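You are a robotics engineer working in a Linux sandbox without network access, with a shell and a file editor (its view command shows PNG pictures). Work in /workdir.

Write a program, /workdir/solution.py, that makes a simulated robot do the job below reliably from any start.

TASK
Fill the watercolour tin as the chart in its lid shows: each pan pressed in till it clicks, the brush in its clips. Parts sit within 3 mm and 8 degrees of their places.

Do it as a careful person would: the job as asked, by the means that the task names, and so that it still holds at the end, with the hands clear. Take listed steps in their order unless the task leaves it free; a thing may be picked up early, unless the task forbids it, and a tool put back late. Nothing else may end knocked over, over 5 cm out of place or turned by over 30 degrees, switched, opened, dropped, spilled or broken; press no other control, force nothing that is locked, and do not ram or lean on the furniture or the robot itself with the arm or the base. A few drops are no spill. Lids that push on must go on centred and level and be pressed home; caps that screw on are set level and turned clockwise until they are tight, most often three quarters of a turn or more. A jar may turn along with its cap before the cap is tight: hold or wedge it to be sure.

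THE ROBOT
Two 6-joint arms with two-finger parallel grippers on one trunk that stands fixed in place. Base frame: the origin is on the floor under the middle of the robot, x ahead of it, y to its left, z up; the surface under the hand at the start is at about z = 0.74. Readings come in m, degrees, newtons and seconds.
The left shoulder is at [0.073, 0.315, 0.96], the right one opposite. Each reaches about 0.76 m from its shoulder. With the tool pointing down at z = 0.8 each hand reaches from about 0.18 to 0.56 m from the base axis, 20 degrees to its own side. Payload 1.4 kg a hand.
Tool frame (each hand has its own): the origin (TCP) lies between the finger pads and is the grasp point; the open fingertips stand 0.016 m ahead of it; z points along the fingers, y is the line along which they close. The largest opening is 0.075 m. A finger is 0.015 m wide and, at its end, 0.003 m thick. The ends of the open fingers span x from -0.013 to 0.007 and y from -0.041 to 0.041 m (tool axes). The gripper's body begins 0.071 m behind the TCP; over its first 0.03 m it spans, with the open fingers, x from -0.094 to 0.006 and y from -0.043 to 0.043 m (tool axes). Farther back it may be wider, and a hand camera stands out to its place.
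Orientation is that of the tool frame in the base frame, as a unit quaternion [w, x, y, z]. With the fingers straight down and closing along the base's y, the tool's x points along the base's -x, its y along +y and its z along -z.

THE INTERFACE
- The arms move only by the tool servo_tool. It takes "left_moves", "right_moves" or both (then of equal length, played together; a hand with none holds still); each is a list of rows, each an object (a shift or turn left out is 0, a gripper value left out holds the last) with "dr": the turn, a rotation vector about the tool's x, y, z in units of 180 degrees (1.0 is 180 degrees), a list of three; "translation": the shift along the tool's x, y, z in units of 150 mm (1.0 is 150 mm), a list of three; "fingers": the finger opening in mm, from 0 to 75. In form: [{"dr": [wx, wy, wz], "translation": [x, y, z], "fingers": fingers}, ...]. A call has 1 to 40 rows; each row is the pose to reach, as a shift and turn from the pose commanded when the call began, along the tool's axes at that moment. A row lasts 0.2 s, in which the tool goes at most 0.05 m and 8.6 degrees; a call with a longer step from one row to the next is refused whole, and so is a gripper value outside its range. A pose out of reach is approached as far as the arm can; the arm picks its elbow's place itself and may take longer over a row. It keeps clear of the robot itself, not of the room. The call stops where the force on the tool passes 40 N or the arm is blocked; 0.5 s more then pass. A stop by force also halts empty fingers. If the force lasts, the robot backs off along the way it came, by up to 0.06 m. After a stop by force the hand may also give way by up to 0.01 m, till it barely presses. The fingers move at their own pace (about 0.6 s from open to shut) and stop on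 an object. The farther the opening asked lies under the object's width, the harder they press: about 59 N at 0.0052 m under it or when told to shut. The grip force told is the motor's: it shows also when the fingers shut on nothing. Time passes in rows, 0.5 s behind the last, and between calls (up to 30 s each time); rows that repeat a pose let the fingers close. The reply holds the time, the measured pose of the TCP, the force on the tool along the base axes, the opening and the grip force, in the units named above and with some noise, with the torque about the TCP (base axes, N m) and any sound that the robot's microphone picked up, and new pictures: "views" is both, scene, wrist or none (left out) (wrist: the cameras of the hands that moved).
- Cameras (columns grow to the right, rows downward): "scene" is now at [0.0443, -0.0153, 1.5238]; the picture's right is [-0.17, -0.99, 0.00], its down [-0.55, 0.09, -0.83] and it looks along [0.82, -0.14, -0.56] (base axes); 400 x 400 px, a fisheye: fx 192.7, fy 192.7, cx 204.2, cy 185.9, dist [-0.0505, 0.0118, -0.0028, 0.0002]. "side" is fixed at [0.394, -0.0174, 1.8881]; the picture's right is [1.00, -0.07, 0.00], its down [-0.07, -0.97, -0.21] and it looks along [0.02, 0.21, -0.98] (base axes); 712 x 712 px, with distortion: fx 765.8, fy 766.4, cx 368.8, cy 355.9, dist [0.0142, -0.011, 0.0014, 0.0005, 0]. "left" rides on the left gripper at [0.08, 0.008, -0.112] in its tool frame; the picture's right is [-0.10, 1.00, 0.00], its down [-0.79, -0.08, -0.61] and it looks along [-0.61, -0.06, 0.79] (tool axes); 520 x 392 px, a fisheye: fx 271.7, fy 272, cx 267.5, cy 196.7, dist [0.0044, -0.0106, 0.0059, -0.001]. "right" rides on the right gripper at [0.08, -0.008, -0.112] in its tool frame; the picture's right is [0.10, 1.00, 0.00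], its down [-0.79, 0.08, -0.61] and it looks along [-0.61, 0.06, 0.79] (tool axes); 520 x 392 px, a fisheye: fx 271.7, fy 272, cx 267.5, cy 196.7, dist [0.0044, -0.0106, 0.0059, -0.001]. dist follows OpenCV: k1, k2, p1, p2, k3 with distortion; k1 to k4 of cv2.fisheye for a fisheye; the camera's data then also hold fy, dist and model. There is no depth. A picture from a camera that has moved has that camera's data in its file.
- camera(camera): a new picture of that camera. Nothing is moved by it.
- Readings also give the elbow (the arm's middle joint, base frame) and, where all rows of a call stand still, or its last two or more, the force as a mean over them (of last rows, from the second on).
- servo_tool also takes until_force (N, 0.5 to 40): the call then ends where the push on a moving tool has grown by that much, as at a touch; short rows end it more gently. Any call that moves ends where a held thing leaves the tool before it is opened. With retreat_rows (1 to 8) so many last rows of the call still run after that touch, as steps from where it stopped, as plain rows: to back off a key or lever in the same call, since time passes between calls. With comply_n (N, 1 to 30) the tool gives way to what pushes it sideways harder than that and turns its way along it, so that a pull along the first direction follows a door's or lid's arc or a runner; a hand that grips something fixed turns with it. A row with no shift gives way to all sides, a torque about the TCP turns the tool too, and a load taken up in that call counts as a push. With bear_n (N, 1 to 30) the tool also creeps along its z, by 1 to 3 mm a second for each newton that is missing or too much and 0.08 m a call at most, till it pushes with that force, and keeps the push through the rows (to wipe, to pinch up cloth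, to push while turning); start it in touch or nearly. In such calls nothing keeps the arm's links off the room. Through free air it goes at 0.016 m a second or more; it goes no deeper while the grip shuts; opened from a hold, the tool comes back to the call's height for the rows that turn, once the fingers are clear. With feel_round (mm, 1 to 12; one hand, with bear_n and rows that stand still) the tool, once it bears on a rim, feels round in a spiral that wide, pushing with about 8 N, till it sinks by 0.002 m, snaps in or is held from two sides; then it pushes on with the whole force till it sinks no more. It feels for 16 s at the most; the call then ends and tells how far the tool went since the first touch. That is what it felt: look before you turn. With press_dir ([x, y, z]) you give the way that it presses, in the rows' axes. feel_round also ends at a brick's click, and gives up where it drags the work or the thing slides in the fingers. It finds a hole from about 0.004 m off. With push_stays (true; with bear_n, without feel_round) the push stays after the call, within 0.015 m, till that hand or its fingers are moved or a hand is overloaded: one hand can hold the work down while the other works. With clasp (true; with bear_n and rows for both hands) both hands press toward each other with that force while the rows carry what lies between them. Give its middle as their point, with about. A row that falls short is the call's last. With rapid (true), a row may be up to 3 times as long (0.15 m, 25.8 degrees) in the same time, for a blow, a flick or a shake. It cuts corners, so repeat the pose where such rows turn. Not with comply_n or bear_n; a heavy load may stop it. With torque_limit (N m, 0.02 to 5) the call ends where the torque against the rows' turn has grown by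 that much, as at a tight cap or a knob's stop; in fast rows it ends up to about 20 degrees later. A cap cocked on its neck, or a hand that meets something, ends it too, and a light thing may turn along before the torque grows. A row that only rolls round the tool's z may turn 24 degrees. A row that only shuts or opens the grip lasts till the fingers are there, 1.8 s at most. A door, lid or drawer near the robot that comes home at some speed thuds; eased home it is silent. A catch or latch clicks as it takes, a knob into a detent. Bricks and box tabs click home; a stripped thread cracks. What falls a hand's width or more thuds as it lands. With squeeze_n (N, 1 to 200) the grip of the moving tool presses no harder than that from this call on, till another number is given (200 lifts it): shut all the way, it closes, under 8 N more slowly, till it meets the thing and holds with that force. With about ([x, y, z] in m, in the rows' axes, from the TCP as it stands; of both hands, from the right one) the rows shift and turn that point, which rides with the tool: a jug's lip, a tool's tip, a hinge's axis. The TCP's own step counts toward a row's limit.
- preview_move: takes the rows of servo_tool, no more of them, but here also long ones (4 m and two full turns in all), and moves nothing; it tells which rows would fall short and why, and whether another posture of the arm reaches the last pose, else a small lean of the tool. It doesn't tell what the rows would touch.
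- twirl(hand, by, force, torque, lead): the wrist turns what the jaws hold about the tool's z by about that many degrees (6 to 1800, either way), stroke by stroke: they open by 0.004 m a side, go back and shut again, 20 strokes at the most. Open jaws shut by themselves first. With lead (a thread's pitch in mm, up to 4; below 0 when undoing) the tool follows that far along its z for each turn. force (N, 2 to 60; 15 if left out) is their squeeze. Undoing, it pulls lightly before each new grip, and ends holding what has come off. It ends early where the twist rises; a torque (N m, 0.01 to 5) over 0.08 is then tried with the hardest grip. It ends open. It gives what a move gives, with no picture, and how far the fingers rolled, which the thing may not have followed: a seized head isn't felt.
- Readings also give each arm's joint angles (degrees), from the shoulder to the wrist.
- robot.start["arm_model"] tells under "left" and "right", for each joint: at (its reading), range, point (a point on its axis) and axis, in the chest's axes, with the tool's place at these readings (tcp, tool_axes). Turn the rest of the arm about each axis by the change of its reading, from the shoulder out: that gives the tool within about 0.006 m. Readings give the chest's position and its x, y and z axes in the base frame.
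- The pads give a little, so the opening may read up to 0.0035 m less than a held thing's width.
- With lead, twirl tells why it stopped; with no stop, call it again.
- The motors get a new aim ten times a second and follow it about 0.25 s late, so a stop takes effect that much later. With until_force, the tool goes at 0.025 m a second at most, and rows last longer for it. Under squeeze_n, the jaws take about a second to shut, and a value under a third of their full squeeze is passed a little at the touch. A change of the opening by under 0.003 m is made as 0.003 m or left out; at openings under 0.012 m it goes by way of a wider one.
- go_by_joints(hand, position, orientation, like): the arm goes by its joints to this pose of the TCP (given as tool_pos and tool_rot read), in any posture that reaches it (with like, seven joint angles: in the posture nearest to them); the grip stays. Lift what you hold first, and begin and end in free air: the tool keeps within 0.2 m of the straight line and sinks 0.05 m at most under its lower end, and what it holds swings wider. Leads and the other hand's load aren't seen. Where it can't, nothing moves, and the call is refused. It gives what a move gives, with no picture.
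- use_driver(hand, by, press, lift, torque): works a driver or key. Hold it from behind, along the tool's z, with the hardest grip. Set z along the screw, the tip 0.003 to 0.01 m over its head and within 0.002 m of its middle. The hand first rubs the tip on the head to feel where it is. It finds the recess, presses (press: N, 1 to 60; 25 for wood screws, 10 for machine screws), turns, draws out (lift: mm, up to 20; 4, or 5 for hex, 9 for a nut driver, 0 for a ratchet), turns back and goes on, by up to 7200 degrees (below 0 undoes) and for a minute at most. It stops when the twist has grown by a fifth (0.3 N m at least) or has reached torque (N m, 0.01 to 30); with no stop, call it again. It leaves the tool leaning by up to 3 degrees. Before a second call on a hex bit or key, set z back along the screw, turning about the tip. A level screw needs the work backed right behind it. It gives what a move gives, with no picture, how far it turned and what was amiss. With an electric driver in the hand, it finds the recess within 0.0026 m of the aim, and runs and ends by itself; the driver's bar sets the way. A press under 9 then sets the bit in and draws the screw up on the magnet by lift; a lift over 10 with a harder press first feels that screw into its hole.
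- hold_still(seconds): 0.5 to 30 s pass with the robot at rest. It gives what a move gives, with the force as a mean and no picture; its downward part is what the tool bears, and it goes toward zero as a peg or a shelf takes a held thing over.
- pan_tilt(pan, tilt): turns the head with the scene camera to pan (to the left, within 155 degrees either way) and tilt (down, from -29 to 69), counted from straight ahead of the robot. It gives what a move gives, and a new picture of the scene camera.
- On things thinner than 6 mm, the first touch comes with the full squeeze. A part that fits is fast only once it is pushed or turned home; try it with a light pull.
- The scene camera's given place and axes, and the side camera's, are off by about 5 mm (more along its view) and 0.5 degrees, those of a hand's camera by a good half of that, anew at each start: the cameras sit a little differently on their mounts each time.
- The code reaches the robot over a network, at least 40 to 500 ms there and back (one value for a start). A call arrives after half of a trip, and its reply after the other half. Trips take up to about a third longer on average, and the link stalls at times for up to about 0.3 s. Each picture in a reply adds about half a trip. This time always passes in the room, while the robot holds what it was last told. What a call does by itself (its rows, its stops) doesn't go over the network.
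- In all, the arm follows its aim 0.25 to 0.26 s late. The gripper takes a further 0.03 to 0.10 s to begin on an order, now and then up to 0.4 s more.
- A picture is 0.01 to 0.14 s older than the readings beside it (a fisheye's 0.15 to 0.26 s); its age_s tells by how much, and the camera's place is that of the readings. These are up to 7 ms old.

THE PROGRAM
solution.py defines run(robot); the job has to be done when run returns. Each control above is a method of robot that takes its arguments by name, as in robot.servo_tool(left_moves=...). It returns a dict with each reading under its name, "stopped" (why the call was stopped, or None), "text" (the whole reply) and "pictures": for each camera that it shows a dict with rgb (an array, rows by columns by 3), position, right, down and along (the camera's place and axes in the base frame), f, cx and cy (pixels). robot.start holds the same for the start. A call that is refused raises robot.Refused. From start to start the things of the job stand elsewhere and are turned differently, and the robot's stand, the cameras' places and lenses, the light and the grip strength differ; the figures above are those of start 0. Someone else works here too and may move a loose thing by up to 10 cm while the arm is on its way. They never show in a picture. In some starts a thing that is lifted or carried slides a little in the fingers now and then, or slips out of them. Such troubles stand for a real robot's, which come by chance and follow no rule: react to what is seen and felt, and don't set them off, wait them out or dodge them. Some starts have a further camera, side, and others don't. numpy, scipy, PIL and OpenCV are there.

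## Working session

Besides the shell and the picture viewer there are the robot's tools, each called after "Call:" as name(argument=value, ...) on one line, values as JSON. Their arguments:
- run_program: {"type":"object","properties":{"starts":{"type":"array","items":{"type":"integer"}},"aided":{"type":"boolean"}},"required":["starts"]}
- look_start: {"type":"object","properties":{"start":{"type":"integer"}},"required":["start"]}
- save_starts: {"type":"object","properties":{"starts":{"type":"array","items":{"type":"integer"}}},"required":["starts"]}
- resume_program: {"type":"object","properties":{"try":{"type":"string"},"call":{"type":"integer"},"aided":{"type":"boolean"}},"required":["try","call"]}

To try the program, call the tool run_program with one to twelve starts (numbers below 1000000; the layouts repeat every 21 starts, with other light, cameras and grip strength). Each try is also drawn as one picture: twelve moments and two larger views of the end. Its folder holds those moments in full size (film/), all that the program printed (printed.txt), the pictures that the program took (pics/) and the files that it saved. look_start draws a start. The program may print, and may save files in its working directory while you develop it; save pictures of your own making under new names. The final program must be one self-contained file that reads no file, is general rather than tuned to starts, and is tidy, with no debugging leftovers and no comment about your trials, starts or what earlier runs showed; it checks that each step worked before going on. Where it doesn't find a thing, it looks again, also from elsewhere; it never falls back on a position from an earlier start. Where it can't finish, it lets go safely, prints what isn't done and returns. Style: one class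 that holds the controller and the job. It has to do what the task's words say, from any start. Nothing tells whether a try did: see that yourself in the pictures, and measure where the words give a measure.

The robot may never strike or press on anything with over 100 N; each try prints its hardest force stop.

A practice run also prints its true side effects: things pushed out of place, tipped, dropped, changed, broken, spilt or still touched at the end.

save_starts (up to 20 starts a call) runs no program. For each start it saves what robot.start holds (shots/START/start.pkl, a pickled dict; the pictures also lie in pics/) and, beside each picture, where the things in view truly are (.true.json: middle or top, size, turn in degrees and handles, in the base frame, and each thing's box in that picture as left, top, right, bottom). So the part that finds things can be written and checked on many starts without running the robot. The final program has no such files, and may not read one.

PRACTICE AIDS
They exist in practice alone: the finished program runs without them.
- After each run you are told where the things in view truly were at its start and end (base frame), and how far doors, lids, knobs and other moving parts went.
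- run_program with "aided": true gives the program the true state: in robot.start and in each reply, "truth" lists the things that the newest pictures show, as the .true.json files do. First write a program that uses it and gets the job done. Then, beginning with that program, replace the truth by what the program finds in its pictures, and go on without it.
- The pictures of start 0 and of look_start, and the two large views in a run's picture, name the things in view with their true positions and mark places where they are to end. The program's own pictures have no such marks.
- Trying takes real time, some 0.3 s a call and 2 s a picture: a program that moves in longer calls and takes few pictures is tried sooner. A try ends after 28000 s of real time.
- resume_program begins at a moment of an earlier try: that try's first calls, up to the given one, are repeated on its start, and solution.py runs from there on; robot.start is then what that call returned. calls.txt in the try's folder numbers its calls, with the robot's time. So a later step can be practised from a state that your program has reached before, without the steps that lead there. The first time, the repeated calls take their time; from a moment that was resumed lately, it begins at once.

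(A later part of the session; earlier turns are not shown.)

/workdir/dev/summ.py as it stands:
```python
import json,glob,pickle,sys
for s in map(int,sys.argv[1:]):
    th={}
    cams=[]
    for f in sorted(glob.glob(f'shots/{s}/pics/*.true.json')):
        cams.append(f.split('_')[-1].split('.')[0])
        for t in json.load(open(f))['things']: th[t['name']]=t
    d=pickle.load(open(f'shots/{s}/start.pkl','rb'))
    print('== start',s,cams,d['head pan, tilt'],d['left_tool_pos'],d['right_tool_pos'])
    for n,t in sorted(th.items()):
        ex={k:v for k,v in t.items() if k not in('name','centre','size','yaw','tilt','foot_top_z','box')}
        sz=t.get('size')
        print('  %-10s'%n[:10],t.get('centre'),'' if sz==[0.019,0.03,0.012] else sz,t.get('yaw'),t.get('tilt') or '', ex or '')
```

```bash
cd /workdir && python3 dev/summ.py 20 21 26 34 42 | cut -c1-130; cat > dev/chk.py <<'E'
import json,glob,pickle,sys,os
for s in sorted(map(int,os.listdir('shots'))):
    d=pickle.load(open(f'shots/{s}/start.pkl','rb'))
    p=d['pictures']
    th={}
    for f in sorted(glob.glob(f'shots/{s}/pics/*.true.json')):
        for t in json.load(open(f))['things']: th[t['name']]=t
    t=th['watercolour tin']
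    print(s,s%21,t['centre'],t['yaw'],'side',p['side']['position'],p['side']['rgb'].shape[:2],p['side']['f'],'scene',p['scene']['rgb'].shape[:2],p['scene']['f'],'hand',p['left']['rgb'].shape[:2],p['left']['f'],p['right']['f'],p['left']['cx'])
E
python3 dev/chk.py
```

```text
== start 20 ['left', 'right', 'scene', 'side'] [7.7, 64.8] [0.2614, 0.4578, 0.995] [0.2596, -0.4639, 0.9984]
  brush boar [0.539, -0.269, 0.751] [0.15, 0.15, 0.023] -89.0  
  cadmium pa [0.624, -0.289, 0.75]  -17.0 46 
  cobalt pan [0.526, 0.091, 0.754]  -64.0  
  crimson pa [0.552, 0.173, 0.754]  140.0  
  gamboge pa [0.616, 0.168, 0.753]  -61.0 29 
  lampblack  [0.465, 0.089, 0.754]  89.0  
  mauve pan  [0.544, -0.291, 0.754]  130.0  
  travel bru [0.477, -0.269, 0.762] [0.132, 0.009, 0.009] -90.0 2 
  umber pan  [0.522, -0.343, 0.754]  -174.0  
  viridian p [0.604, 0.221, 0.754]  -13.0  
  watercolou [0.49, -0.064, 0.746] [0.206, 0.092, 0.013] -124.0  
== start 21 ['left', 'right', 'scene', 'side'] [28.0, 61.2] [0.3025, 0.2579, 0.951] [0.2958, -0.3983, 0.95]
  brush boar [0.538, -0.12, 0.751] [0.15, 0.15, 0.023] -90.0  
  cadmium pa [0.622, -0.039, 0.746]  25.0  
  cobalt pan [0.453, 0.346, 0.751]  128.0 19 
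  crimson pa [0.606, 0.304, 0.754]  168.0  
  gamboge pa [0.467, 0.23, 0.754]  -91.0  
  lampblack  [0.525, 0.258, 0.754]  -85.0  
  mauve pan  [0.61, -0.154, 0.754]  -4.0  
  pan board  [0.538, 0.3, 0.744] [0.15, 0.15, 0.008] -90.0  
  rose pan   [0.568, -0.101, 0.754]  -90.0  
  travel bru [0.476, -0.12, 0.762] [0.132, 0.009, 0.009] -90.0 2 
  turquoise  [0.575, 0.25, 0.754]  -90.0  
  umber pan  [0.517, -0.163, 0.754]  36.0  
  viridian p [0.546, 0.358, 0.754]  85.0  
  watercolou [0.527, 0.088, 0.746] [0.206, 0.092, 0.013] -85.0  
  watercolou [0.597, 0.094, 0.795] None None  {'handles': [[0.613, 0.095, 0.837]], 'moves': 'turns', 'axis': [-0.08, 1.0, 0.0], 'p
== start 26 ['left', 'right', 'scene', 'side'] [13.9, 51.9] [0.3093, 0.2501, 0.9854] [0.2915, -0.4088, 0.9799]
  brush boar [0.488, -0.17, 0.751] [0.15, 0.15, 0.023] -90.0  
  cadmium pa [0.574, -0.105, 0.75]  157.0 46 
  cobalt pan [0.424, 0.197, 0.754]  78.0  
  crimson pa [0.495, 0.345, 0.749]  -54.0 90 
  gamboge pa [0.443, 0.281, 0.754]  19.0  
  lampblack  [0.406, 0.33, 0.751]  127.0 19 
  mauve pan  [0.579, -0.23, 0.749]  -5.0 90 
  pan board  [0.489, 0.257, 0.744] [0.15, 0.15, 0.008] -91.0  
  rose pan   [0.518, -0.151, 0.754]  -90.0  
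  travel bru [0.426, -0.17, 0.762] [0.132, 0.009, 0.009] -90.0 2 
  turquoise  [0.526, 0.206, 0.754]  -91.0  
  umber pan  [0.473, -0.227, 0.754]  -42.0  
  viridian p [0.569, 0.301, 0.753]  85.0 31 
  watercolou [0.44, 0.035, 0.746] [0.206, 0.092, 0.013] 176.0  
  watercolou [0.435, -0.036, 0.795] None None  {'handles': [[0.434, -0.051, 0.837]], 'moves': 'turns', 'axis': [1.0, -0.06, 0.0], 
== start 34 ['left', 'right', 'scene', 'side'] [0.5, 68.8] [0.2452, 0.4803, 1.0041] [0.3124, -0.1135, 0.9545]
  brush boar [0.488, -0.22, 0.751] [0.15, 0.15, 0.023] -90.0  
  cadmium pa [0.465, -0.288, 0.754]  172.0  
  cobalt pan [0.464, 0.201, 0.754]  57.0  
  crimson pa [0.45, 0.25, 0.754]  149.0  
  gamboge pa [0.394, 0.139, 0.749]  160.0 90 
  lampblack  [0.402, 0.26, 0.751]  -70.0 18 
  mauve pan  [0.473, -0.149, 0.754]  54.0  
  pan board  [0.488, 0.2, 0.744] [0.15, 0.15, 0.008] -90.0  
  rose pan   [0.518, -0.201, 0.754]  -90.0  
  travel bru [0.426, -0.22, 0.762] [0.132, 0.009, 0.009] -90.0 2 
  turquoise  [0.525, 0.15, 0.754]  -90.0  
  umber pan  [0.508, -0.313, 0.749]  -83.0 90 
  viridian p [0.577, 0.241, 0.749]  10.0 90 
  watercolou [0.498, -0.006, 0.746] [0.206, 0.092, 0.013] 43.0  
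  watercolou [0.45, 0.046, 0.795] None None  {'handles': [[0.439, 0.057, 0.837]], 'moves': 'turns', 'axis': [-0.73, -0.68, 0.0], '
== start 42 ['left', 'right', 'scene', 'side'] [3.0, 49.9] [0.3001, 0.2614, 1.0211] [0.297, -0.401, 0.9489]
  brush boar [0.538, -0.12, 0.751] [0.15, 0.15, 0.023] -90.0  
  cadmium pa [0.622, -0.039, 0.746]  25.0  
  cobalt pan [0.453, 0.346, 0.751]  128.0 19 
  crimson pa [0.606, 0.304, 0.754]  168.0  
  gamboge pa [0.467, 0.23, 0.754]  -91.0  
  lampblack  [0.525, 0.258, 0.754]  -85.0  
  mauve pan  [0.61, -0.154, 0.754]  -4.0  
  pan board  [0.538, 0.3, 0.744] [0.15, 0.15, 0.008] -90.0  
  rose pan   [0.568, -0.101, 0.754]  -90.0  
  travel bru [0.476, -0.12, 0.762] [0.132, 0.009, 0.009] -90.0 2 
  turquoise  [0.575, 0.25, 0.754]  -90.0  
  umber pan  [0.517, -0.163, 0.754]  36.0  
  viridian p [0.546, 0.358, 0.754]  85.0  
  watercolou [0.527, 0.088, 0.746] [0.206, 0.092, 0.013] -85.0  
  watercolou [0.597, 0.094, 0.795] None None  {'handles': [[0.613, 0.095, 0.837]], 'moves': 'turns', 'axis': [-0.08, 1.0, 0.0], 'p
0 0 [0.527, 0.088, 0.746] -85.0 side [ 0.394  -0.0174  1.8881] (712, 712) 765.8 scene (400, 400) 192.7 hand (392, 520) 271.7 271.7 267.5
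1 1 [0.519, -0.097, 0.746] 23.0 side [ 0.589  -0.1395  1.8738] (712, 712) 898.8 scene (400, 400) 192.7 hand (392, 520) 271.7 271.7 267.5
2 2 [0.456, 0.006, 0.746] 164.0 side [0.4512 0.0065 1.7629] (712, 712) 641.9 scene (400, 400) 192.7 hand (392, 520) 271.7 271.7 267.5
3 3 [0.513, 0.095, 0.746] 101.0 side [ 0.2209 -0.0328  1.8029] (712, 712) 668.0 scene (400, 400) 192.7 hand (392, 520) 271.7 271.7 267.5
4 4 [0.521, -0.017, 0.746] 82.0 side [ 0.3197 -0.1547  1.7984] (712, 712) 978.1 scene (400, 400) 192.7 hand (392, 520) 271.7 271.7 267.5
5 5 [0.44, 0.035, 0.746] 176.0 side [0.4287 0.2528 1.8587] (712, 712) 980.2 scene (400, 400) 192.7 hand (392, 520) 271.7 271.7 267.5
6 6 [0.426, 0.117, 0.746] -12.0 side [ 0.665  -0.0344  1.7347] (712, 712) 814.2 scene (400, 400) 192.7 hand (392, 520) 271.7 271.7 267.5
7 7 [0.52, 0.076, 0.746] 11.0 side [ 0.6992 -0.0352  1.7418] (712, 712) 614.3 scene (400, 400) 192.7 hand (392, 520) 271.7 271.7 267.5
8 8 [0.425, -0.067, 0.746] 71.0 side [ 0.1675 -0.1447  1.8152] (712, 712) 723.3 scene (400, 400) 192.7 hand (392, 520) 271.7 271.7 267.5
9 9 [0.432, -0.07, 0.746] 96.0 side [0.5484 0.312  1.779 ] (712, 712) 980.2 scene (400, 400) 192.7 hand (392, 520) 271.7 271.7 267.5
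10 10 [0.383, -0.083, 0.746] 22.0 side [0.5402 0.077  1.6927] (712, 712) 791.2 scene (400, 400) 192.7 hand (392, 520) 271.7 271.7 267.5
11 11 [0.477, 0.053, 0.746] -13.0 side [0.4343 0.1626 1.8861] (712, 712) 678.5 scene (400, 400) 192.7 hand (392, 520) 271.7 271.7 267.5
12 12 [0.41, -0.072, 0.746] -28.0 side [0.6517 0.2318 2.0372] (712, 712) 980.2 scene (400, 400) 192.7 hand (392, 520) 271.7 271.7 267.5
13 13 [0.498, -0.006, 0.746] 43.0 side [0.6335 0.1857 1.6822] (712, 712) 909.5 scene (400, 400) 192.7 hand (392, 520) 271.7 271.7 267.5
14 14 [0.427, -0.123, 0.746] -88.0 side [ 0.428  -0.1419  2.1551] (712, 712) 980.2 scene (400, 400) 192.7 hand (392, 520) 271.7 271.7 267.5
15 15 [0.51, 0.04, 0.746] -178.0 side [0.2264 0.1348 1.8357] (712, 712) 639.5 scene (400, 400) 192.7 hand (392, 520) 271.7 271.7 267.5
16 16 [0.512, 0.134, 0.746] 16.0 side [ 0.4743 -0.1618  1.8394] (712, 712) 926.6 scene (400, 400) 192.7 hand (392, 520) 271.7 271.7 267.5
17 17 [0.422, -0.008, 0.746] 28.0 side [ 0.5205 -0.1887  1.7157] (712, 712) 759.8 scene (400, 400) 192.7 hand (392, 520) 271.7 271.7 267.5
18 18 [0.476, -0.028, 0.746] 168.0 side [ 0.5288 -0.1643  2.2113] (712, 712) 889.9 scene (400, 400) 192.7 hand (392, 520) 271.7 271.7 267.5
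19 19 [0.472, -0.022, 0.746] -149.0 side [ 0.2963 -0.2998  1.7611] (712, 712) 945.2 scene (400, 400) 192.7 hand (392, 520) 271.7 271.7 267.5
20 20 [0.49, -0.064, 0.746] -124.0 side [0.5131 0.087  1.8603] (712, 712) 980.2 scene (400, 400) 192.7 hand (392, 520) 271.7 271.7 267.5
21 0 [0.527, 0.088, 0.746] -85.0 side [ 0.5086 -0.006   1.7993] (712, 712) 613.9 scene (400, 400) 192.7 hand (392, 520) 271.7 271.7 267.5
22 1 [0.519, -0.097, 0.746] 23.0 side [ 0.186  -0.1082  1.8505] (712, 712) 574.7 scene (400, 400) 192.7 hand (392, 520) 271.7 271.7 267.5
26 5 [0.44, 0.035, 0.746] 176.0 side [ 0.6408 -0.2442  1.7347] (712, 712) 791.4 scene (400, 400) 192.7 hand (392, 520) 271.7 271.7 267.5
34 13 [0.498, -0.006, 0.746] 43.0 side [0.6188 0.198  1.7725] (712, 712) 851.2 scene (400, 400) 192.7 hand (392, 520) 271.7 271.7 267.5
42 0 [0.527, 0.088, 0.746] -85.0 side [ 0.3644 -0.355   1.7343] (712, 712) 908.3 scene (400, 400) 192.7 hand (392, 520) 271.7 271.7 267.5
47 5 [0.44, 0.035, 0.746] 176.0 side [ 0.4231 -0.0026  1.8696] (712, 712) 660.0 scene (400, 400) 192.7 hand (392, 520) 271.7 271.7 267.5
55 13 [0.498, -0.006, 0.746] 43.0 side [0.4794 0.1131 1.8083] (712, 712) 689.5 scene (400, 400) 192.7 hand (392, 520) 271.7 271.7 267.5
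100 16 [0.512, 0.134, 0.746] 16.0 side [0.6842 0.1306 1.8484] (712, 712) 833.2 scene (400, 400) 192.7 hand (392, 520) 271.7 271.7 267.5
101 17 [0.422, -0.008, 0.746] 28.0 side [4.3120e-01 4.0000e-04 1.7472e+00] (712, 712) 718.7 scene (400, 400) 192.7 hand (392, 520) 271.7 271.7 267.5
102 18 [0.476, -0.028, 0.746] 168.0 side [ 0.339  -0.2266  1.8392] (712, 712) 948.2 scene (400, 400) 192.7 hand (392, 520) 271.7 271.7 267.5
103 19 [0.472, -0.022, 0.746] -149.0 side [ 0.4932 -0.2031  1.7891] (712, 712) 887.8 scene (400, 400) 192.7 hand (392, 520) 271.7 271.7 267.5
104 20 [0.49, -0.064, 0.746] -124.0 side [ 0.2894 -0.3995  1.7701] (712, 712) 924.4 scene (400, 400) 192.7 hand (392, 520) 271.7 271.7 267.5
105 0 [0.527, 0.088, 0.746] -85.0 side [0.4569 0.0974 1.7966] (712, 712) 647.0 scene (400, 400) 192.7 hand (392, 520) 271.7 271.7 267.5
106 1 [0.519, -0.097, 0.746] 23.0 side [ 0.7428 -0.212   1.7042] (712, 712) 830.7 scene (400, 400) 192.7 hand (392, 520) 271.7 271.7 267.5
107 2 [0.456, 0.006, 0.746] 164.0 side [ 0.6446 -0.183   1.8081] (712, 712) 978.5 scene (400, 400) 192.7 hand (392, 520) 271.7 271.7 267.5
1000 13 [0.498, -0.006, 0.746] 43.0 side [ 0.4431 -0.104   1.7933] (712, 712) 785.8 scene (400, 400) 192.7 hand (392, 520) 271.7 271.7 267.5
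1001 14 [0.427, -0.123, 0.746] -88.0 side [ 0.63   -0.32    2.0824] (712, 712) 980.2 scene (400, 400) 192.7 hand (392, 520) 271.7 271.7 267.5
1002 15 [0.51, 0.04, 0.746] -178.0 side [0.6449 0.1219 1.7763] (712, 712) 926.1 scene (400, 400) 192.7 hand (392, 520) 271.7 271.7 267.5
1003 16 [0.512, 0.134, 0.746] 16.0 side [ 0.3953 -0.0117  1.8698] (712, 712) 735.4 scene (400, 400) 192.7 hand (392, 520) 271.7 271.7 267.5
```

```bash
cd /workdir && cat > dev/kin.py <<'E'
import numpy as np
from scipy.spatial.transform import Rotation as Rot
def rv(v):
    v=np.asarray(v,float); a=np.linalg.norm(v)
    if a<1e-12: return np.eye(3)
    k=v/a; K=np.array([[0,-k[2],k[1]],[k[2],0,-k[0]],[-k[1],k[0],0]])
    return np.eye(3)+np.sin(a)*K+(1-np.cos(a))*K@K
def lg(R): return Rot.from_matrix(R).as_rotvec()
def q2R(q): return Rot.from_quat([q[1],q[2],q[3],q[0]]).as_matrix()
def R2q(R):
    q=Rot.from_matrix(R).as_quat(); return [float(q[3]),float(q[0]),float(q[1]),float(q[2])]
J=[0,1,3,4,5,6]
class Arm:
    def __init__(s,start,side):
        m=start['arm_model'][side]
        c=np.array(start['chest position']); A=np.array(start['chest axes']).T
        s.q0=np.radians(m['at'])[J]; s.lim=np.radians(m['range'])[J]
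        s.pt=np.array(m['point'])[J]@A.T+c
        ax=np.array(m['axis'])[J]@A.T; s.ax=ax/np.linalg.norm(ax,axis=1)[:,None]
        s.p0=A@np.array(m['tcp'])+c
        U,_,V=np.linalg.svd(A@np.array(m['tool_axes']).T); s.R0=U@V
    def fk(s,q,full=False):
        R=np.eye(3); t=np.zeros(3); P=[];W=[]
        for i in range(6):
            P.append(R@s.pt[i]+t); W.append(R@s.ax[i])
            Ri=rv(s.ax[i]*(q[i]-s.q0[i])); t=t+R@(s.pt[i]-Ri@s.pt[i]); R=R@Ri
        p=R@s.p0+t
        if full: return p,R@s.R0,np.array(P),np.array(W)
        return p,R@s.R0
    def ik(s,p,R,q,it=40):
        q=np.array(q,float)
        for _ in range(it):
            pp,RR,P,W=s.fk(q,True)
            e=np.r_[p-pp,0.2*lg(R@RR.T)]
            if np.linalg.norm(e)<1e-5: break
            Jm=np.vstack([np.cross(W,pp-P).T,0.2*W.T])
            dq=Jm.T@np.linalg.solve(Jm@Jm.T+1e-5*np.eye(6),e)
            dq*=min(1,0.5/np.abs(dq).max())
            q=np.clip(q+dq,s.lim[:,0],s.lim[:,1])
        return q,np.linalg.norm(e)
def down(yaw):
    # tool x along -(cos,sin)
    c,s=np.cos(yaw),np.sin(yaw)
    return np.array([[-c,-s,0],[-s,c,0],[0,0,-1.]])
E
cat > dev/reach.py <<'E'
import pickle,sys; sys.path.insert(0,'dev')
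from kin import *
d=pickle.load(open('shots/0/start.pkl','rb'))
for side in ('left','right'):
    a=Arm(d,side)
    q=np.radians([0,0,90,90,90,0]); p,R,P,W=a.fk(q,True); print(side,np.round(P,4),np.round(W,3),p.round(4),R.round(3),sep='\n')
a=Arm(d,'right')
for s in (1,2,3):
    e=pickle.load(open(f'shots/{s}/start.pkl','rb'))
    p,R=a.fk(np.radians(e['right_joint angles'])[J]); print(p-e['right_tool_pos'],np.degrees(lg(R@q2R(e['right_tool_rot']).T)))
# max radial reach at z=0.752 vs yaw rel radial, and outward tilt
print('yaw\\tilt',[0,10,20,30,40])
for yaw in (0,30,60,90,110,120,130,150,180):
    row=[]
    for tilt in (0,10,20,30,40):
        R=rv([0,-np.radians(tilt),0])@down(np.radians(yaw)); ok=[]
        q=np.radians([0,60,90,40,90,-yaw*0.9]); 
        for r in np.arange(0.2,0.8,0.01):
            best=None
            for sg in (1,-1):
                q,e=a.ik(np.array([0.06+r,-0.3,0.752]),R,np.radians([0,60,90,40,90,sg*min(yaw,110)]))
                if e<1e-3: ok.append(r);break
        row.append('%.2f-%.2f'%(min(ok),max(ok)) if ok else '---------')
    print(yaw,row)
E
python3 dev/reach.py
```

```text
left
[[0.0601 0.3001 0.919 ]
 [0.0801 0.3001 0.9599]
 [0.0801 0.3001 1.2239]
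 [0.3252 0.3001 1.2839]
 [0.3646 0.3001 1.2099]
 [0.3251 0.3001 1.1746]]
[[ 0.  0. -1.]
 [ 0.  1.  0.]
 [ 0.  1.  0.]
 [ 0.  1.  0.]
 [ 1. -0. -0.]
 [ 0.  0.  1.]]
[0.2811 0.3001 1.0436]
[[-1. -0. -0.]
 [-0.  1. -0.]
 [ 0. -0. -1.]]
right
[[ 0.0601 -0.2999  0.919 ]
 [ 0.0801 -0.2999  0.9599]
 [ 0.0801 -0.2999  1.2239]
 [ 0.3251 -0.2999  1.2839]
 [ 0.3646 -0.2999  1.2099]
 [ 0.3251 -0.2999  1.1746]]
[[ 0.  0.  1.]
 [-0.  1.  0.]
 [-0.  1.  0.]
 [-0.  1.  0.]
 [-1. -0. -0.]
 [ 0.  0. -1.]]
[ 0.2811 -0.2999  1.0436]
[[-1. -0.  0.]
 [-0.  1.  0.]
 [-0.  0. -1.]]
[ 5.60464972e-06  3.87416543e-04 -2.83476308e-04] [ 0.00131682 -0.00403926  0.02028615]
[-0.00023473  0.00036961 -0.00046661] [ 0.01915532  0.01417309 -0.03520162]
[ 4.05622758e-05 -2.22926212e-04  2.52736341e-04] [ 0.04341845 -0.13331998  0.03193986]
yaw\tilt [0, 10, 20, 30, 40]
0 ['0.20-0.49', '0.20-0.53', '0.20-0.57', '0.20-0.61', '0.23-0.65']
30 ['0.20-0.49', '0.20-0.54', '0.20-0.58', '0.20-0.62', '0.23-0.66']
60 ['0.20-0.51', '0.20-0.55', '0.20-0.59', '0.20-0.63', '0.24-0.67']
90 ['0.20-0.53', '0.20-0.57', '0.20-0.61', '0.22-0.65', '0.25-0.68']
110 ['0.20-0.55', '0.20-0.59', '0.20-0.63', '0.23-0.66', '0.26-0.70']
120 ['0.20-0.55', '0.20-0.59', '0.20-0.63', '0.24-0.67', '0.27-0.70']
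130 ['---------', '0.20-0.21', '0.21-0.23', '---------', '---------']
150 ['---------', '---------', '---------', '---------', '---------']
180 ['---------', '---------', '---------', '---------', '---------']
```

```bash
cd /workdir && cat > dev/h.py <<'E'
import pickle,os,time,sys
from kin import *
class H:
    def __init__(s,robot):
        s.r=robot; s.last=robot.start; s.log=[('start',None,robot.start,None)]
        s.arm={k:Arm(robot.start,k) for k in('left','right')} if 'arm_model' in robot.start else None
        s.cmd={k:s.pose(k) for k in('left','right')}
    def pose(s,h): return np.array(s.last[h+'_tool_pos']),q2R(s.last[h+'_tool_rot'])
    def q(s,h): return np.radians(s.last[h+'_joint angles'])[J]
    def rec(s,name,kw,rep,h=None):
        if 'left_tool_pos' in rep: s.last=rep
        s.log.append((name,kw,rep,dict(s.cmd)))
        return rep
    def save(s,f='log.pkl'): pickle.dump(s.log,open(f,'wb'))
    def show(s,h,tag=''):
        p,R=s.pose(h); c=s.cmd[h]; L=s.last
        snd=[l for l in L['text'].split('\n') if 'sound' in l.lower() or 'hear' in l.lower() or 'click' in l.lower()]
        print(len(s.log)-1,tag,'t=%.1f'%L['time'],'p',p.round(4),'err',((p-c[0])*1e3).round(1),np.degrees(lg(R@c[1].T)).round(1),'F',L[h+'_contact_force'],'gap',L[h+'_finger_gap'],L[h+'_finger_force'],L['stopped'],snd or '')
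    def rows(s,h,poses,fingers=None,**kw):
        p0,R0=s.cmd[h]; rows=[]
        for p,R in poses:
            r={'dr':(lg(R0.T@R)/np.pi).tolist(),'translation':(R0.T@(p-p0)/0.15).tolist()}
            if fingers is not None: r['fingers']=fingers
            rows.append(r)
        kw[h+'_moves']=rows
        rep=s.r.servo_tool(**kw); s.cmd[h]=(np.array(poses[-1][0]),poses[-1][1])
        return s.rec('servo',kw,rep)
    def line(s,h,p,R=None,step=0.03,hold=1,fingers=None,**kw):
        p0,R0=s.cmd[h]; p=np.array(p,float); R=R0 if R is None else R
        w=lg(R@R0.T); n=max(1,int(np.ceil(max(np.linalg.norm(p-p0)/step,np.degrees(np.linalg.norm(w))/7))))
        ps=[(p0+(p-p0)*i/n,rv(w*i/n)@R0) for i in range(1,n+1)]+[(p,R)]*hold
        return s.rows(h,ps,fingers,**kw)
    def go(s,h,p,R,**kw):
        rep=s.r.go_by_joints(hand=h,position=list(map(float,p)),orientation=R2q(R),**kw); s.cmd[h]=(np.array(p,float),R)
        return s.rec('go',kw,rep)
def tool(yaw,pitch=0,roll=0):
    # pitch>0: fingers point away from the camera side
    return down(np.radians(yaw))@rv([0,-np.radians(pitch),0])@rv([np.radians(roll),0,0])
E
cat > solution.py <<'E'
import sys,os,time
sys.path.insert(0,'/workdir/dev')
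from h import *
def run(robot):
    print(os.getcwd(),sys.version,os.cpu_count())
    g=H(robot)
    t0=time.time()
    try:
        r=g.rec('pan',None,robot.pan_tilt(pan=0,tilt=62)); print(r['text']); print(list(r.keys()))
        h='left'
        r=g.go(h,[0.42,0.12,0.93],tool(5,10)); print(r['text']); g.show(h)
        g.line(h,g.cmd[h][0],views='wrist'); g.show(h)
        g.line(h,[0.48,0.09,0.87],views='wrist'); g.show(h)
        g.line(h,[0.50,0.09,0.82],views='wrist'); g.show(h)
        g.line(h,[0.50,0.09,0.82],fingers=40,hold=4,views='wrist'); g.show(h)
        g.line(h,[0.50,0.09,0.82],fingers=0,hold=4,views='wrist'); g.show(h)
        g.line(h,[0.50,0.09,0.86],tool(-85,0),fingers=40,views='wrist'); g.show(h)
        g.line(h,[0.53,0.12,0.82],views='wrist'); g.show(h)
        r=g.line(h,[0.53,0.12,0.79],views='both'); g.show(h); print(r['text'])
        g.line(h,[0.53,0.12,0.90]); g.show(h)
        g.line(h,[0.48,0.28,0.90],tool(0,10),fingers=75,views='wrist'); g.show(h)
        g.line(h,[0.50,0.26,0.81],views='wrist'); g.show(h)
        r=g.rec('cam',None,robot.camera(camera='side')); print(r['text'],list(r.keys()))
        h='right'
        g.go(h,[0.45,-0.15,0.90],tool(0,10)); g.show(h)
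        g.line(h,g.cmd[h][0],views='wrist'); g.show(h)
        g.line(h,[0.476,-0.12,0.82],tool(70,0),views='wrist'); g.show(h)
    finally:
        g.save(); print('real',time.time()-t0)
E
```

```text
(no output)
```

Call:
run_program(starts=[0], aided=true)

```text
start 0: the program ran to its end; ended at 36 s after 17 calls; force stops 0; side effects: wc board left is still touched; picture: runs/004_start0/film.png
truly, at the start (base frame, m): watercolour tin middle [0.527, 0.088, 0.746], turned -85.0 degrees; travel brush middle [0.476, -0.12, 0.762], turned -90.0 degrees; gamboge pan middle [0.467, 0.23, 0.754], turned -91.0 degrees; cadmium pan middle [0.622, -0.039, 0.746], turned 25.0 degrees; crimson pan middle [0.606, 0.304, 0.754], turned 168.0 degrees; mauve pan middle [0.61, -0.154, 0.754], turned -4.0 degrees; cobalt pan middle [0.453, 0.346, 0.751], turned 128.0 degrees; viridian pan middle [0.546, 0.358, 0.754], turned 85.0 degrees; umber pan middle [0.517, -0.163, 0.754], turned 36.0 degrees; lampblack pan middle [0.525, 0.258, 0.754], turned -85.0 degrees; brush board middle [0.538, -0.12, 0.751], turned -90.0 degrees; rose pan middle [0.568, -0.101, 0.754], turned -90.0 degrees
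truly, at the end (base frame, m): watercolour tin middle [0.527, 0.088, 0.746], turned -85.0 degrees; travel brush middle [0.476, -0.12, 0.762], turned -90.0 degrees; gamboge pan middle [0.467, 0.23, 0.754], turned -91.0 degrees; cadmium pan middle [0.622, -0.039, 0.746], turned 25.0 degrees; crimson pan middle [0.606, 0.304, 0.754], turned 168.0 degrees; mauve pan middle [0.61, -0.154, 0.754], turned -4.0 degrees; cobalt pan middle [0.453, 0.346, 0.751], turned 128.0 degrees; viridian pan middle [0.546, 0.358, 0.754], turned 85.0 degrees; umber pan middle [0.517, -0.163, 0.754], turned 36.0 degrees; lampblack pan middle [0.525, 0.258, 0.754], turned -85.0 degrees; pan board middle [0.538, 0.3, 0.744], turned -90.0 degrees; turquoise pan middle [0.575, 0.25, 0.754], turned -90.0 degrees; brush board middle [0.538, -0.12, 0.751], turned -90.0 degrees; rose pan middle [0.568, -0.101, 0.754], turned -90.0 degrees; watercolour tin lid middle [0.597, 0.094, 0.795], turned to 112.0 degrees (shut 0.0, open 112.0); etching paper middle [0.82, 0.24, 0.85], its own corners [[0.745, 0.145, 0.85], [0.895, 0.145, 0.85], [0.895, 0.335, 0.85], [0.745, 0.335, 0.85]], 100% lying open
truly, parts that move: watercolour tin lid turns from 0 (shut) to 112 (open) degrees: 112 at the start, 112 to 112 on the way, 112 at the end
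 None 
3  t=5.0 p [0.4101 0.1187 0.9333] err [-9.9 -1.3  3.3] [-0.6  1.1 -1.3] F [-4.2, 1.5, -0.7] gap 0.0751 0.0 None 
4  t=7.1 p [0.4696 0.089  0.8742] err [-10.4  -1.    4.2] [-0.5  1.3 -1.1] F [-5.2, 2.4, -0.5] gap 0.0751 0.1 None 
5  t=8.8 p [0.4897 0.0893 0.8216] err [-10.3  -0.7   1.6] [-0.4  1.7 -0.1] F [-4.9, 2.0, -1.1] gap 0.0751 0.1 None 
6  t=11.1 p [0.4935 0.0881 0.8241] err [-6.5 -1.9  4.1] [-0.6  0.9 -0.2] F [-6.4, 3.1, 0.5] gap 0.0401 0.1 None 
7  t=13.4 p [0.4943 0.0878 0.8241] err [-5.7 -2.2  4.1] [-0.7  0.8 -0.1] F [-2.8, 0.9, 0.3] gap 0.0 45.2 None 
8  t=17.3 p [0.5052 0.0935 0.8698] err [5.2 3.5 9.8] [-0.1 -1.9  1.6] F [-6.4, 3.5, -1.2] gap 0.0401 0.1 None 
9  t=19.0 p [0.5253 0.125  0.8286] err [-4.7  5.   8.6] [1.  0.3 0.9] F [-2.9, 1.7, 0.2] gap 0.0401 0.0 None 
10  t=20.5 p [0.5233 0.1252 0.7972] err [-6.7  5.2  7.2] [1.3 0.7 0.8] F [-5.0, 2.8, 0.4] gap 0.0401 0.1 None 
time: 20.5
left_tool_pos: [0.5233, 0.1252, 0.7972]
left_tool_rot: [-0.012, 0.67, 0.742, 0.004]
left_contact_force: [-5.0, 2.8, 0.4]
left_moment: [0.07, 0.04, 0.04]
left_finger_gap: 0.0401
left_finger_force: 0.1
left_joint angles: [25.3, 70.8, 0.0, 35.2, 75.1, 90.8, -58.9]
left_elbow: [0.304, 0.1849, 1.0468]
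right_tool_pos: [0.297, -0.4011, 0.949]
right_tool_rot: [-0.016, 0.009, 1.0, -0.002]
right_contact_force: [-0.3, 0.0, -0.3]
right_moment: [0.0, 0.0, 0.01]
right_finger_gap: 0.0751
right_finger_force: 0.0
right_joint angles: [-19.4, 7.8, 0.0, 103.7, 70.1, 90.9, -18.4]
right_elbow: [0.113, -0.318, 1.222]
left joints allow a turn about the tool's z of: [50.0, -10.0]
chest position: [0.0001, 0.0001, 0.9599]
chest axes: [[1.0, 0.0, 0.0], [0.0, 1.0, 0.0], [0.0, 0.0, 1.0]]
head pan, tilt: [0.1, 62.0]
11  t=22.5 p [0.5366 0.1187 0.8587] err [  6.6  -1.3 -41.3] [-0.7 -3.4  0.7] F [-1.2, 0.5, 1.5] gap 0.0401 0.0 None 
12  t=26.2 p [0.4746 0.2798 0.8344] err [ -5.4  -0.2 -65.6] [ 0.2  2.1 -1.2] F [5.7, 0.7, -0.8] gap 0.0751 0.1 None 
13  t=28.4 p [0.4903 0.2653 0.7644] err [ -9.7   5.3 -45.6] [-0.2  1.2 -0.6] F [-5.1, 1.9, 4.5] gap 0.0748 0.1 None 
taken ['stopped', 'text', 'taken', 'truth', 'pictures']
15  t=30.9 p [ 0.439  -0.1462  0.9034] err [-11.    3.8   3.4] [0.5 1.3 3.6] F [-4.5, -1.4, -0.5] gap 0.0751 0.0 None 
16  t=32.1 p [ 0.442  -0.1482  0.9046] err [-8.   1.8  4.6] [0.3 0.8 1.4] F [-4.0, -1.3, 0.2] gap 0.0751 0.1 None 
17  t=35.7 p [ 0.4816 -0.1226  0.8287] err [ 5.6 -2.6  8.7] [ 0.4 -2.  -1.6] F [-6.1, -3.1, -0.2] gap 0.0751 0.1 None 
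real 23.101942777633667
```

```bash
cd /workdir && ls runs/004_start0 runs/004_start0/pics; head -c 2500 runs/004_start0/printed.txt; cat runs/004_start0/calls.txt | cut -c1-200; python3 -c "
import pickle
L=pickle.load(open('runs/004_start0/log.pkl','rb'))
for i in (11,12): print({k:v for k,v in L[i][2].items() if k not in('pictures','truth','text') and not k.startswith('right')}); print(L[i][2]['text'][:300])
"
```

```text
runs/004_start0:
calls.txt
film
film.png
log.pkl
pics
printed.txt
solution.py

runs/004_start0/pics:
000_left.json
000_left.png
000_right.json
000_right.png
000_scene.json
000_scene.png
000_side.json
000_side.png
001_scene.json
001_scene.png
003_left.json
003_left.png
004_left.json
004_left.png
006_left.json
006_left.png
007_left.json
007_left.png
008_left.json
008_left.png
010_left.json
010_left.png
011_left.json
011_left.png
013_left.json
013_left.png
013_scene.json
013_scene.png
015_left.json
015_left.png
017_left.json
017_left.png
018_side.json
018_side.png
020_right.json
020_right.png
022_right.json
022_right.png
/workdir/runs/004_start0 3.13.15 (main, Aug  5 2026, 12:25:43) [GCC 15.3.0] 2
time: 1.6
left_tool_pos: [0.2537, 0.5897, 0.9522]
left_tool_rot: [0.003, -0.007, 1.0, 0.011]
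left_contact_force: [0.1, 0.2, 1.1]
left_moment: [-0.01, 0.02, 0.01]
left_finger_gap: 0.0751
left_finger_force: 0.1
left_joint angles: [-50.4, 21.8, 0.0, 84.7, 72.3, 90.6, -49.6]
left_elbow: [0.135, 0.3911, 1.205]
right_tool_pos: [0.297, -0.4011, 0.949]
right_tool_rot: [-0.016, 0.009, 1.0, -0.002]
right_contact_force: [0.4, -0.9, -0.1]
right_moment: [0.01, -0.02, 0.0]
right_finger_gap: 0.0751
right_finger_force: 0.0
right_joint angles: [-19.4, 7.8, 0.0, 103.7, 70.1, 90.9, -18.4]
right_elbow: [0.113, -0.318, 1.2219]
chest position: [0.0001, 0.0001, 0.9599]
chest axes: [[1.0, 0.0, 0.0], [0.0, 1.0, 0.0], [0.0, 0.0, 1.0]]
head pan, tilt: [0.1, 62.0]
['stopped', 'text', 'time', 'left_tool_pos', 'left_tool_rot', 'left_contact_force', 'left_moment', 'left_finger_gap', 'left_finger_force', 'left_joint angles', 'left_elbow', 'right_tool_pos', 'right_tool_rot', 'right_contact_force', 'right_moment', 'right_finger_gap', 'right_finger_force', 'right_joint angles', 'right_elbow', 'chest position', 'chest axes', 'head pan, tilt', 'truth', 'pictures']
time: 3.7
left_tool_pos: [0.4094, 0.1189, 0.9334]
left_tool_rot: [0.074, -0.016, 0.997, -0.004]
left_contact_force: [-4.1, 1.5, -1.5]
left_moment: [-0.03, 0.08, -0.03]
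left_finger_gap: 0.0751
left_finger_force: 0.0
left_joint angles: [25.9, 28.8, 0.0, 78.1, 65.3, 93.4, 27.6]
left_elbow: [0.1921, 0.2359, 1.1911]
right_tool_pos: [0.2969, -0.4012, 0.949]
right_tool_rot: [-0.016, 0.009, 1.0, -0.002]
right_contact_force: [0.2, 0.3, 0.1]
right_moment: [0.0, -0.02, -0.03]
right_finger_gap: 0.0751
right_finger_force: 0.0
right_joint angles: [-19.4, 7.8, 0.0, 103.7, 70.1, 90.9, -18.4]
right_elbow: [0.1119, -0.319, 1.222]
chest position: [0.0001, 0.0001, 0.9599]
chest axes: [[1.0, -0.0001, 0.0], [0.0001, 1.0, 0.0], [0.0, 0.0, 1.0]]
head pan, tilt: [0.1, 62.0]
2  t=3.7 p [0.4094 0.1189 0.9334] err [-10.6  -1.1   3.4] [-0.7  1.5 -3.2] F [-4.1, 1.5, -1.5] gap 0.0751 0.0 None 
3  t=5.0 p [0.4101 0.1187 0.9333] err [-9.9 -1.3  3.3] [-0.6  1.1 -1.3] F [-4.2, 1.5, -0.7] gap 0.0751 0.0 None 
4  t=7.1 p [0.4696 0.089  0.8742] err [-10.4  -1.    4.2] [-0.5  1.3 -1.1] F [-5.2, 2.4, -0.5] gap 0.0751 0.1 None 
5  t=8.8 p [0.4897 0.0893 0.8216] err [-10.3  -0.7   1.6] [-0.4  1.7 -0.1] F [-4.9, 2.0, -1.1] gap 0.0751 0.1 None 
6  t=11.1 p [0.4935 0.0881 0.8241] err [-6.5 -1.9  4.1]1 1.6 s pan_tilt
2 3.7 s go_by_joints
3 5.0 s servo_tool
4 7.1 s servo_tool
5 8.8 s servo_tool
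6 11.1 s servo_tool
7 13.4 s servo_tool
8 17.3 s servo_tool
9 19.0 s servo_tool
10 20.5 s servo_tool
11 22.5 s servo_tool
12 26.2 s servo_tool
13 28.4 s servo_tool
14 29.1 s camera
15 30.9 s go_by_joints
16 32.1 s servo_tool
17 35.7 s servo_tool
{'stopped': None, 'time': 22.5, 'left_tool_pos': [0.5366, 0.1187, 0.8587], 'left_tool_rot': [0.026, 0.671, 0.741, 0.015], 'left_contact_force': [-1.2, 0.5, 1.5], 'left_moment': [0.03, -0.07, 0.01], 'left_finger_gap': 0.0401, 'left_finger_force': 0.0, 'left_joint angles': [25.3, 73.2, 0.0, 16.2, 87.3, 90.8, -58.9], 'left_elbow': [0.3071, 0.1832, 1.0359], 'left hand out of reach, approached as far as the arm can': 'row 3 (row 3: joint 4 at its end (1 is at the shoulder); short by 0.027 m and 0.0 degrees)', "left joints allow a turn about the tool's z of": [50.0, 0.0], 'chest position': [0.0001, 0.0001, 0.9599], 'chest axes': [[1.0, 0.0, 0.0], [0.0, 1.0, 0.0], [0.0, 0.0, 1.0]], 'head pan, tilt': [0.1, 62.0]}
time: 22.5
left_tool_pos: [0.5366, 0.1187, 0.8587]
left_tool_rot: [0.026, 0.671, 0.741, 0.015]
left_contact_force: [-1.2, 0.5, 1.5]
left_moment: [0.03, -0.07, 0.01]
left_finger_gap: 0.0401
left_finger_force: 0.0
left_joint angles: [25.3, 73.2, 0.0, 16.2, 87.3, 90.8, -58.9]
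left_elbow: [0.3071, 0.183
{'stopped': None, 'time': 26.2, 'left_tool_pos': [0.4746, 0.2798, 0.8344], 'left_tool_rot': [0.069, 0.011, 0.998, 0.001], 'left_contact_force': [5.7, 0.7, -0.8], 'left_moment': [0.0, 0.06, -0.03], 'left_finger_gap': 0.0751, 'left_finger_force': 0.1, 'left_joint angles': [2.8, 39.6, 0.0, 83.8, 48.7, 90.4, 1.4], 'left_elbow': [0.248, 0.2911, 1.1632], "left joints allow a turn about the tool's z of": [120.0, -120.0], 'chest position': [0.0001, 0.0001, 0.9599], 'chest axes': [[1.0, 0.0, 0.0], [0.0, 1.0, 0.0], [0.0, 0.0, 1.0]], 'head pan, tilt': [0.1, 62.0]}
time: 26.2
left_tool_pos: [0.4746, 0.2798, 0.8344]
left_tool_rot: [0.069, 0.011, 0.998, 0.001]
left_contact_force: [5.7, 0.7, -0.8]
left_moment: [0.0, 0.06, -0.03]
left_finger_gap: 0.0751
left_finger_force: 0.1
left_joint angles: [2.8, 39.6, 0.0, 83.8, 48.7, 90.4, 1.4]
left_elbow: [0.248, 0.2911, 1.
```

```bash
cd /workdir && cat > dev/tile.py <<'E'
import sys,cv2,numpy as np
# usage: tile.py out cols scale files...
out,cols,sc=sys.argv[1],int(sys.argv[2]),float(sys.argv[3])
ims=[]
for f in sys.argv[4:]:
    crop=None
    if '@' in f: f,c=f.split('@'); crop=list(map(int,c.split(',')))
    im=cv2.imread(f)
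    if crop: im=im[crop[1]:crop[3],crop[0]:crop[2]]
    im=cv2.resize(im,None,fx=sc,fy=sc,interpolation=cv2.INTER_CUBIC if sc>=1 else cv2.INTER_AREA)
    cv2.putText(im,f.split('/')[-1][:-4],(4,14),0,0.5,(0,255,255),1); ims.append(im)
H=max(i.shape[0] for i in ims);W=max(i.shape[1] for i in ims)
ims=[cv2.copyMakeBorder(i,0,H-i.shape[0],0,W-i.shape[1],cv2.BORDER_CONSTANT) for i in ims]
while len(ims)%cols: ims.append(np.zeros_like(ims[0]))
cv2.imwrite(out,np.vstack([np.hstack(ims[i:i+cols]) for i in range(0,len(ims),cols)]))
E
P=runs/004_start0/pics; python3 dev/tile.py dev/t.png 3 1.2 $P/003_left.png $P/004_left.png $P/006_left.png $P/007_left.png $P/008_left.png $P/010_left.png $P/011_left.png $P/013_left.png $P/015_left.png $P/017_left.png $P/020_right.png $P/022_right.png
```

```text
(no output)
```

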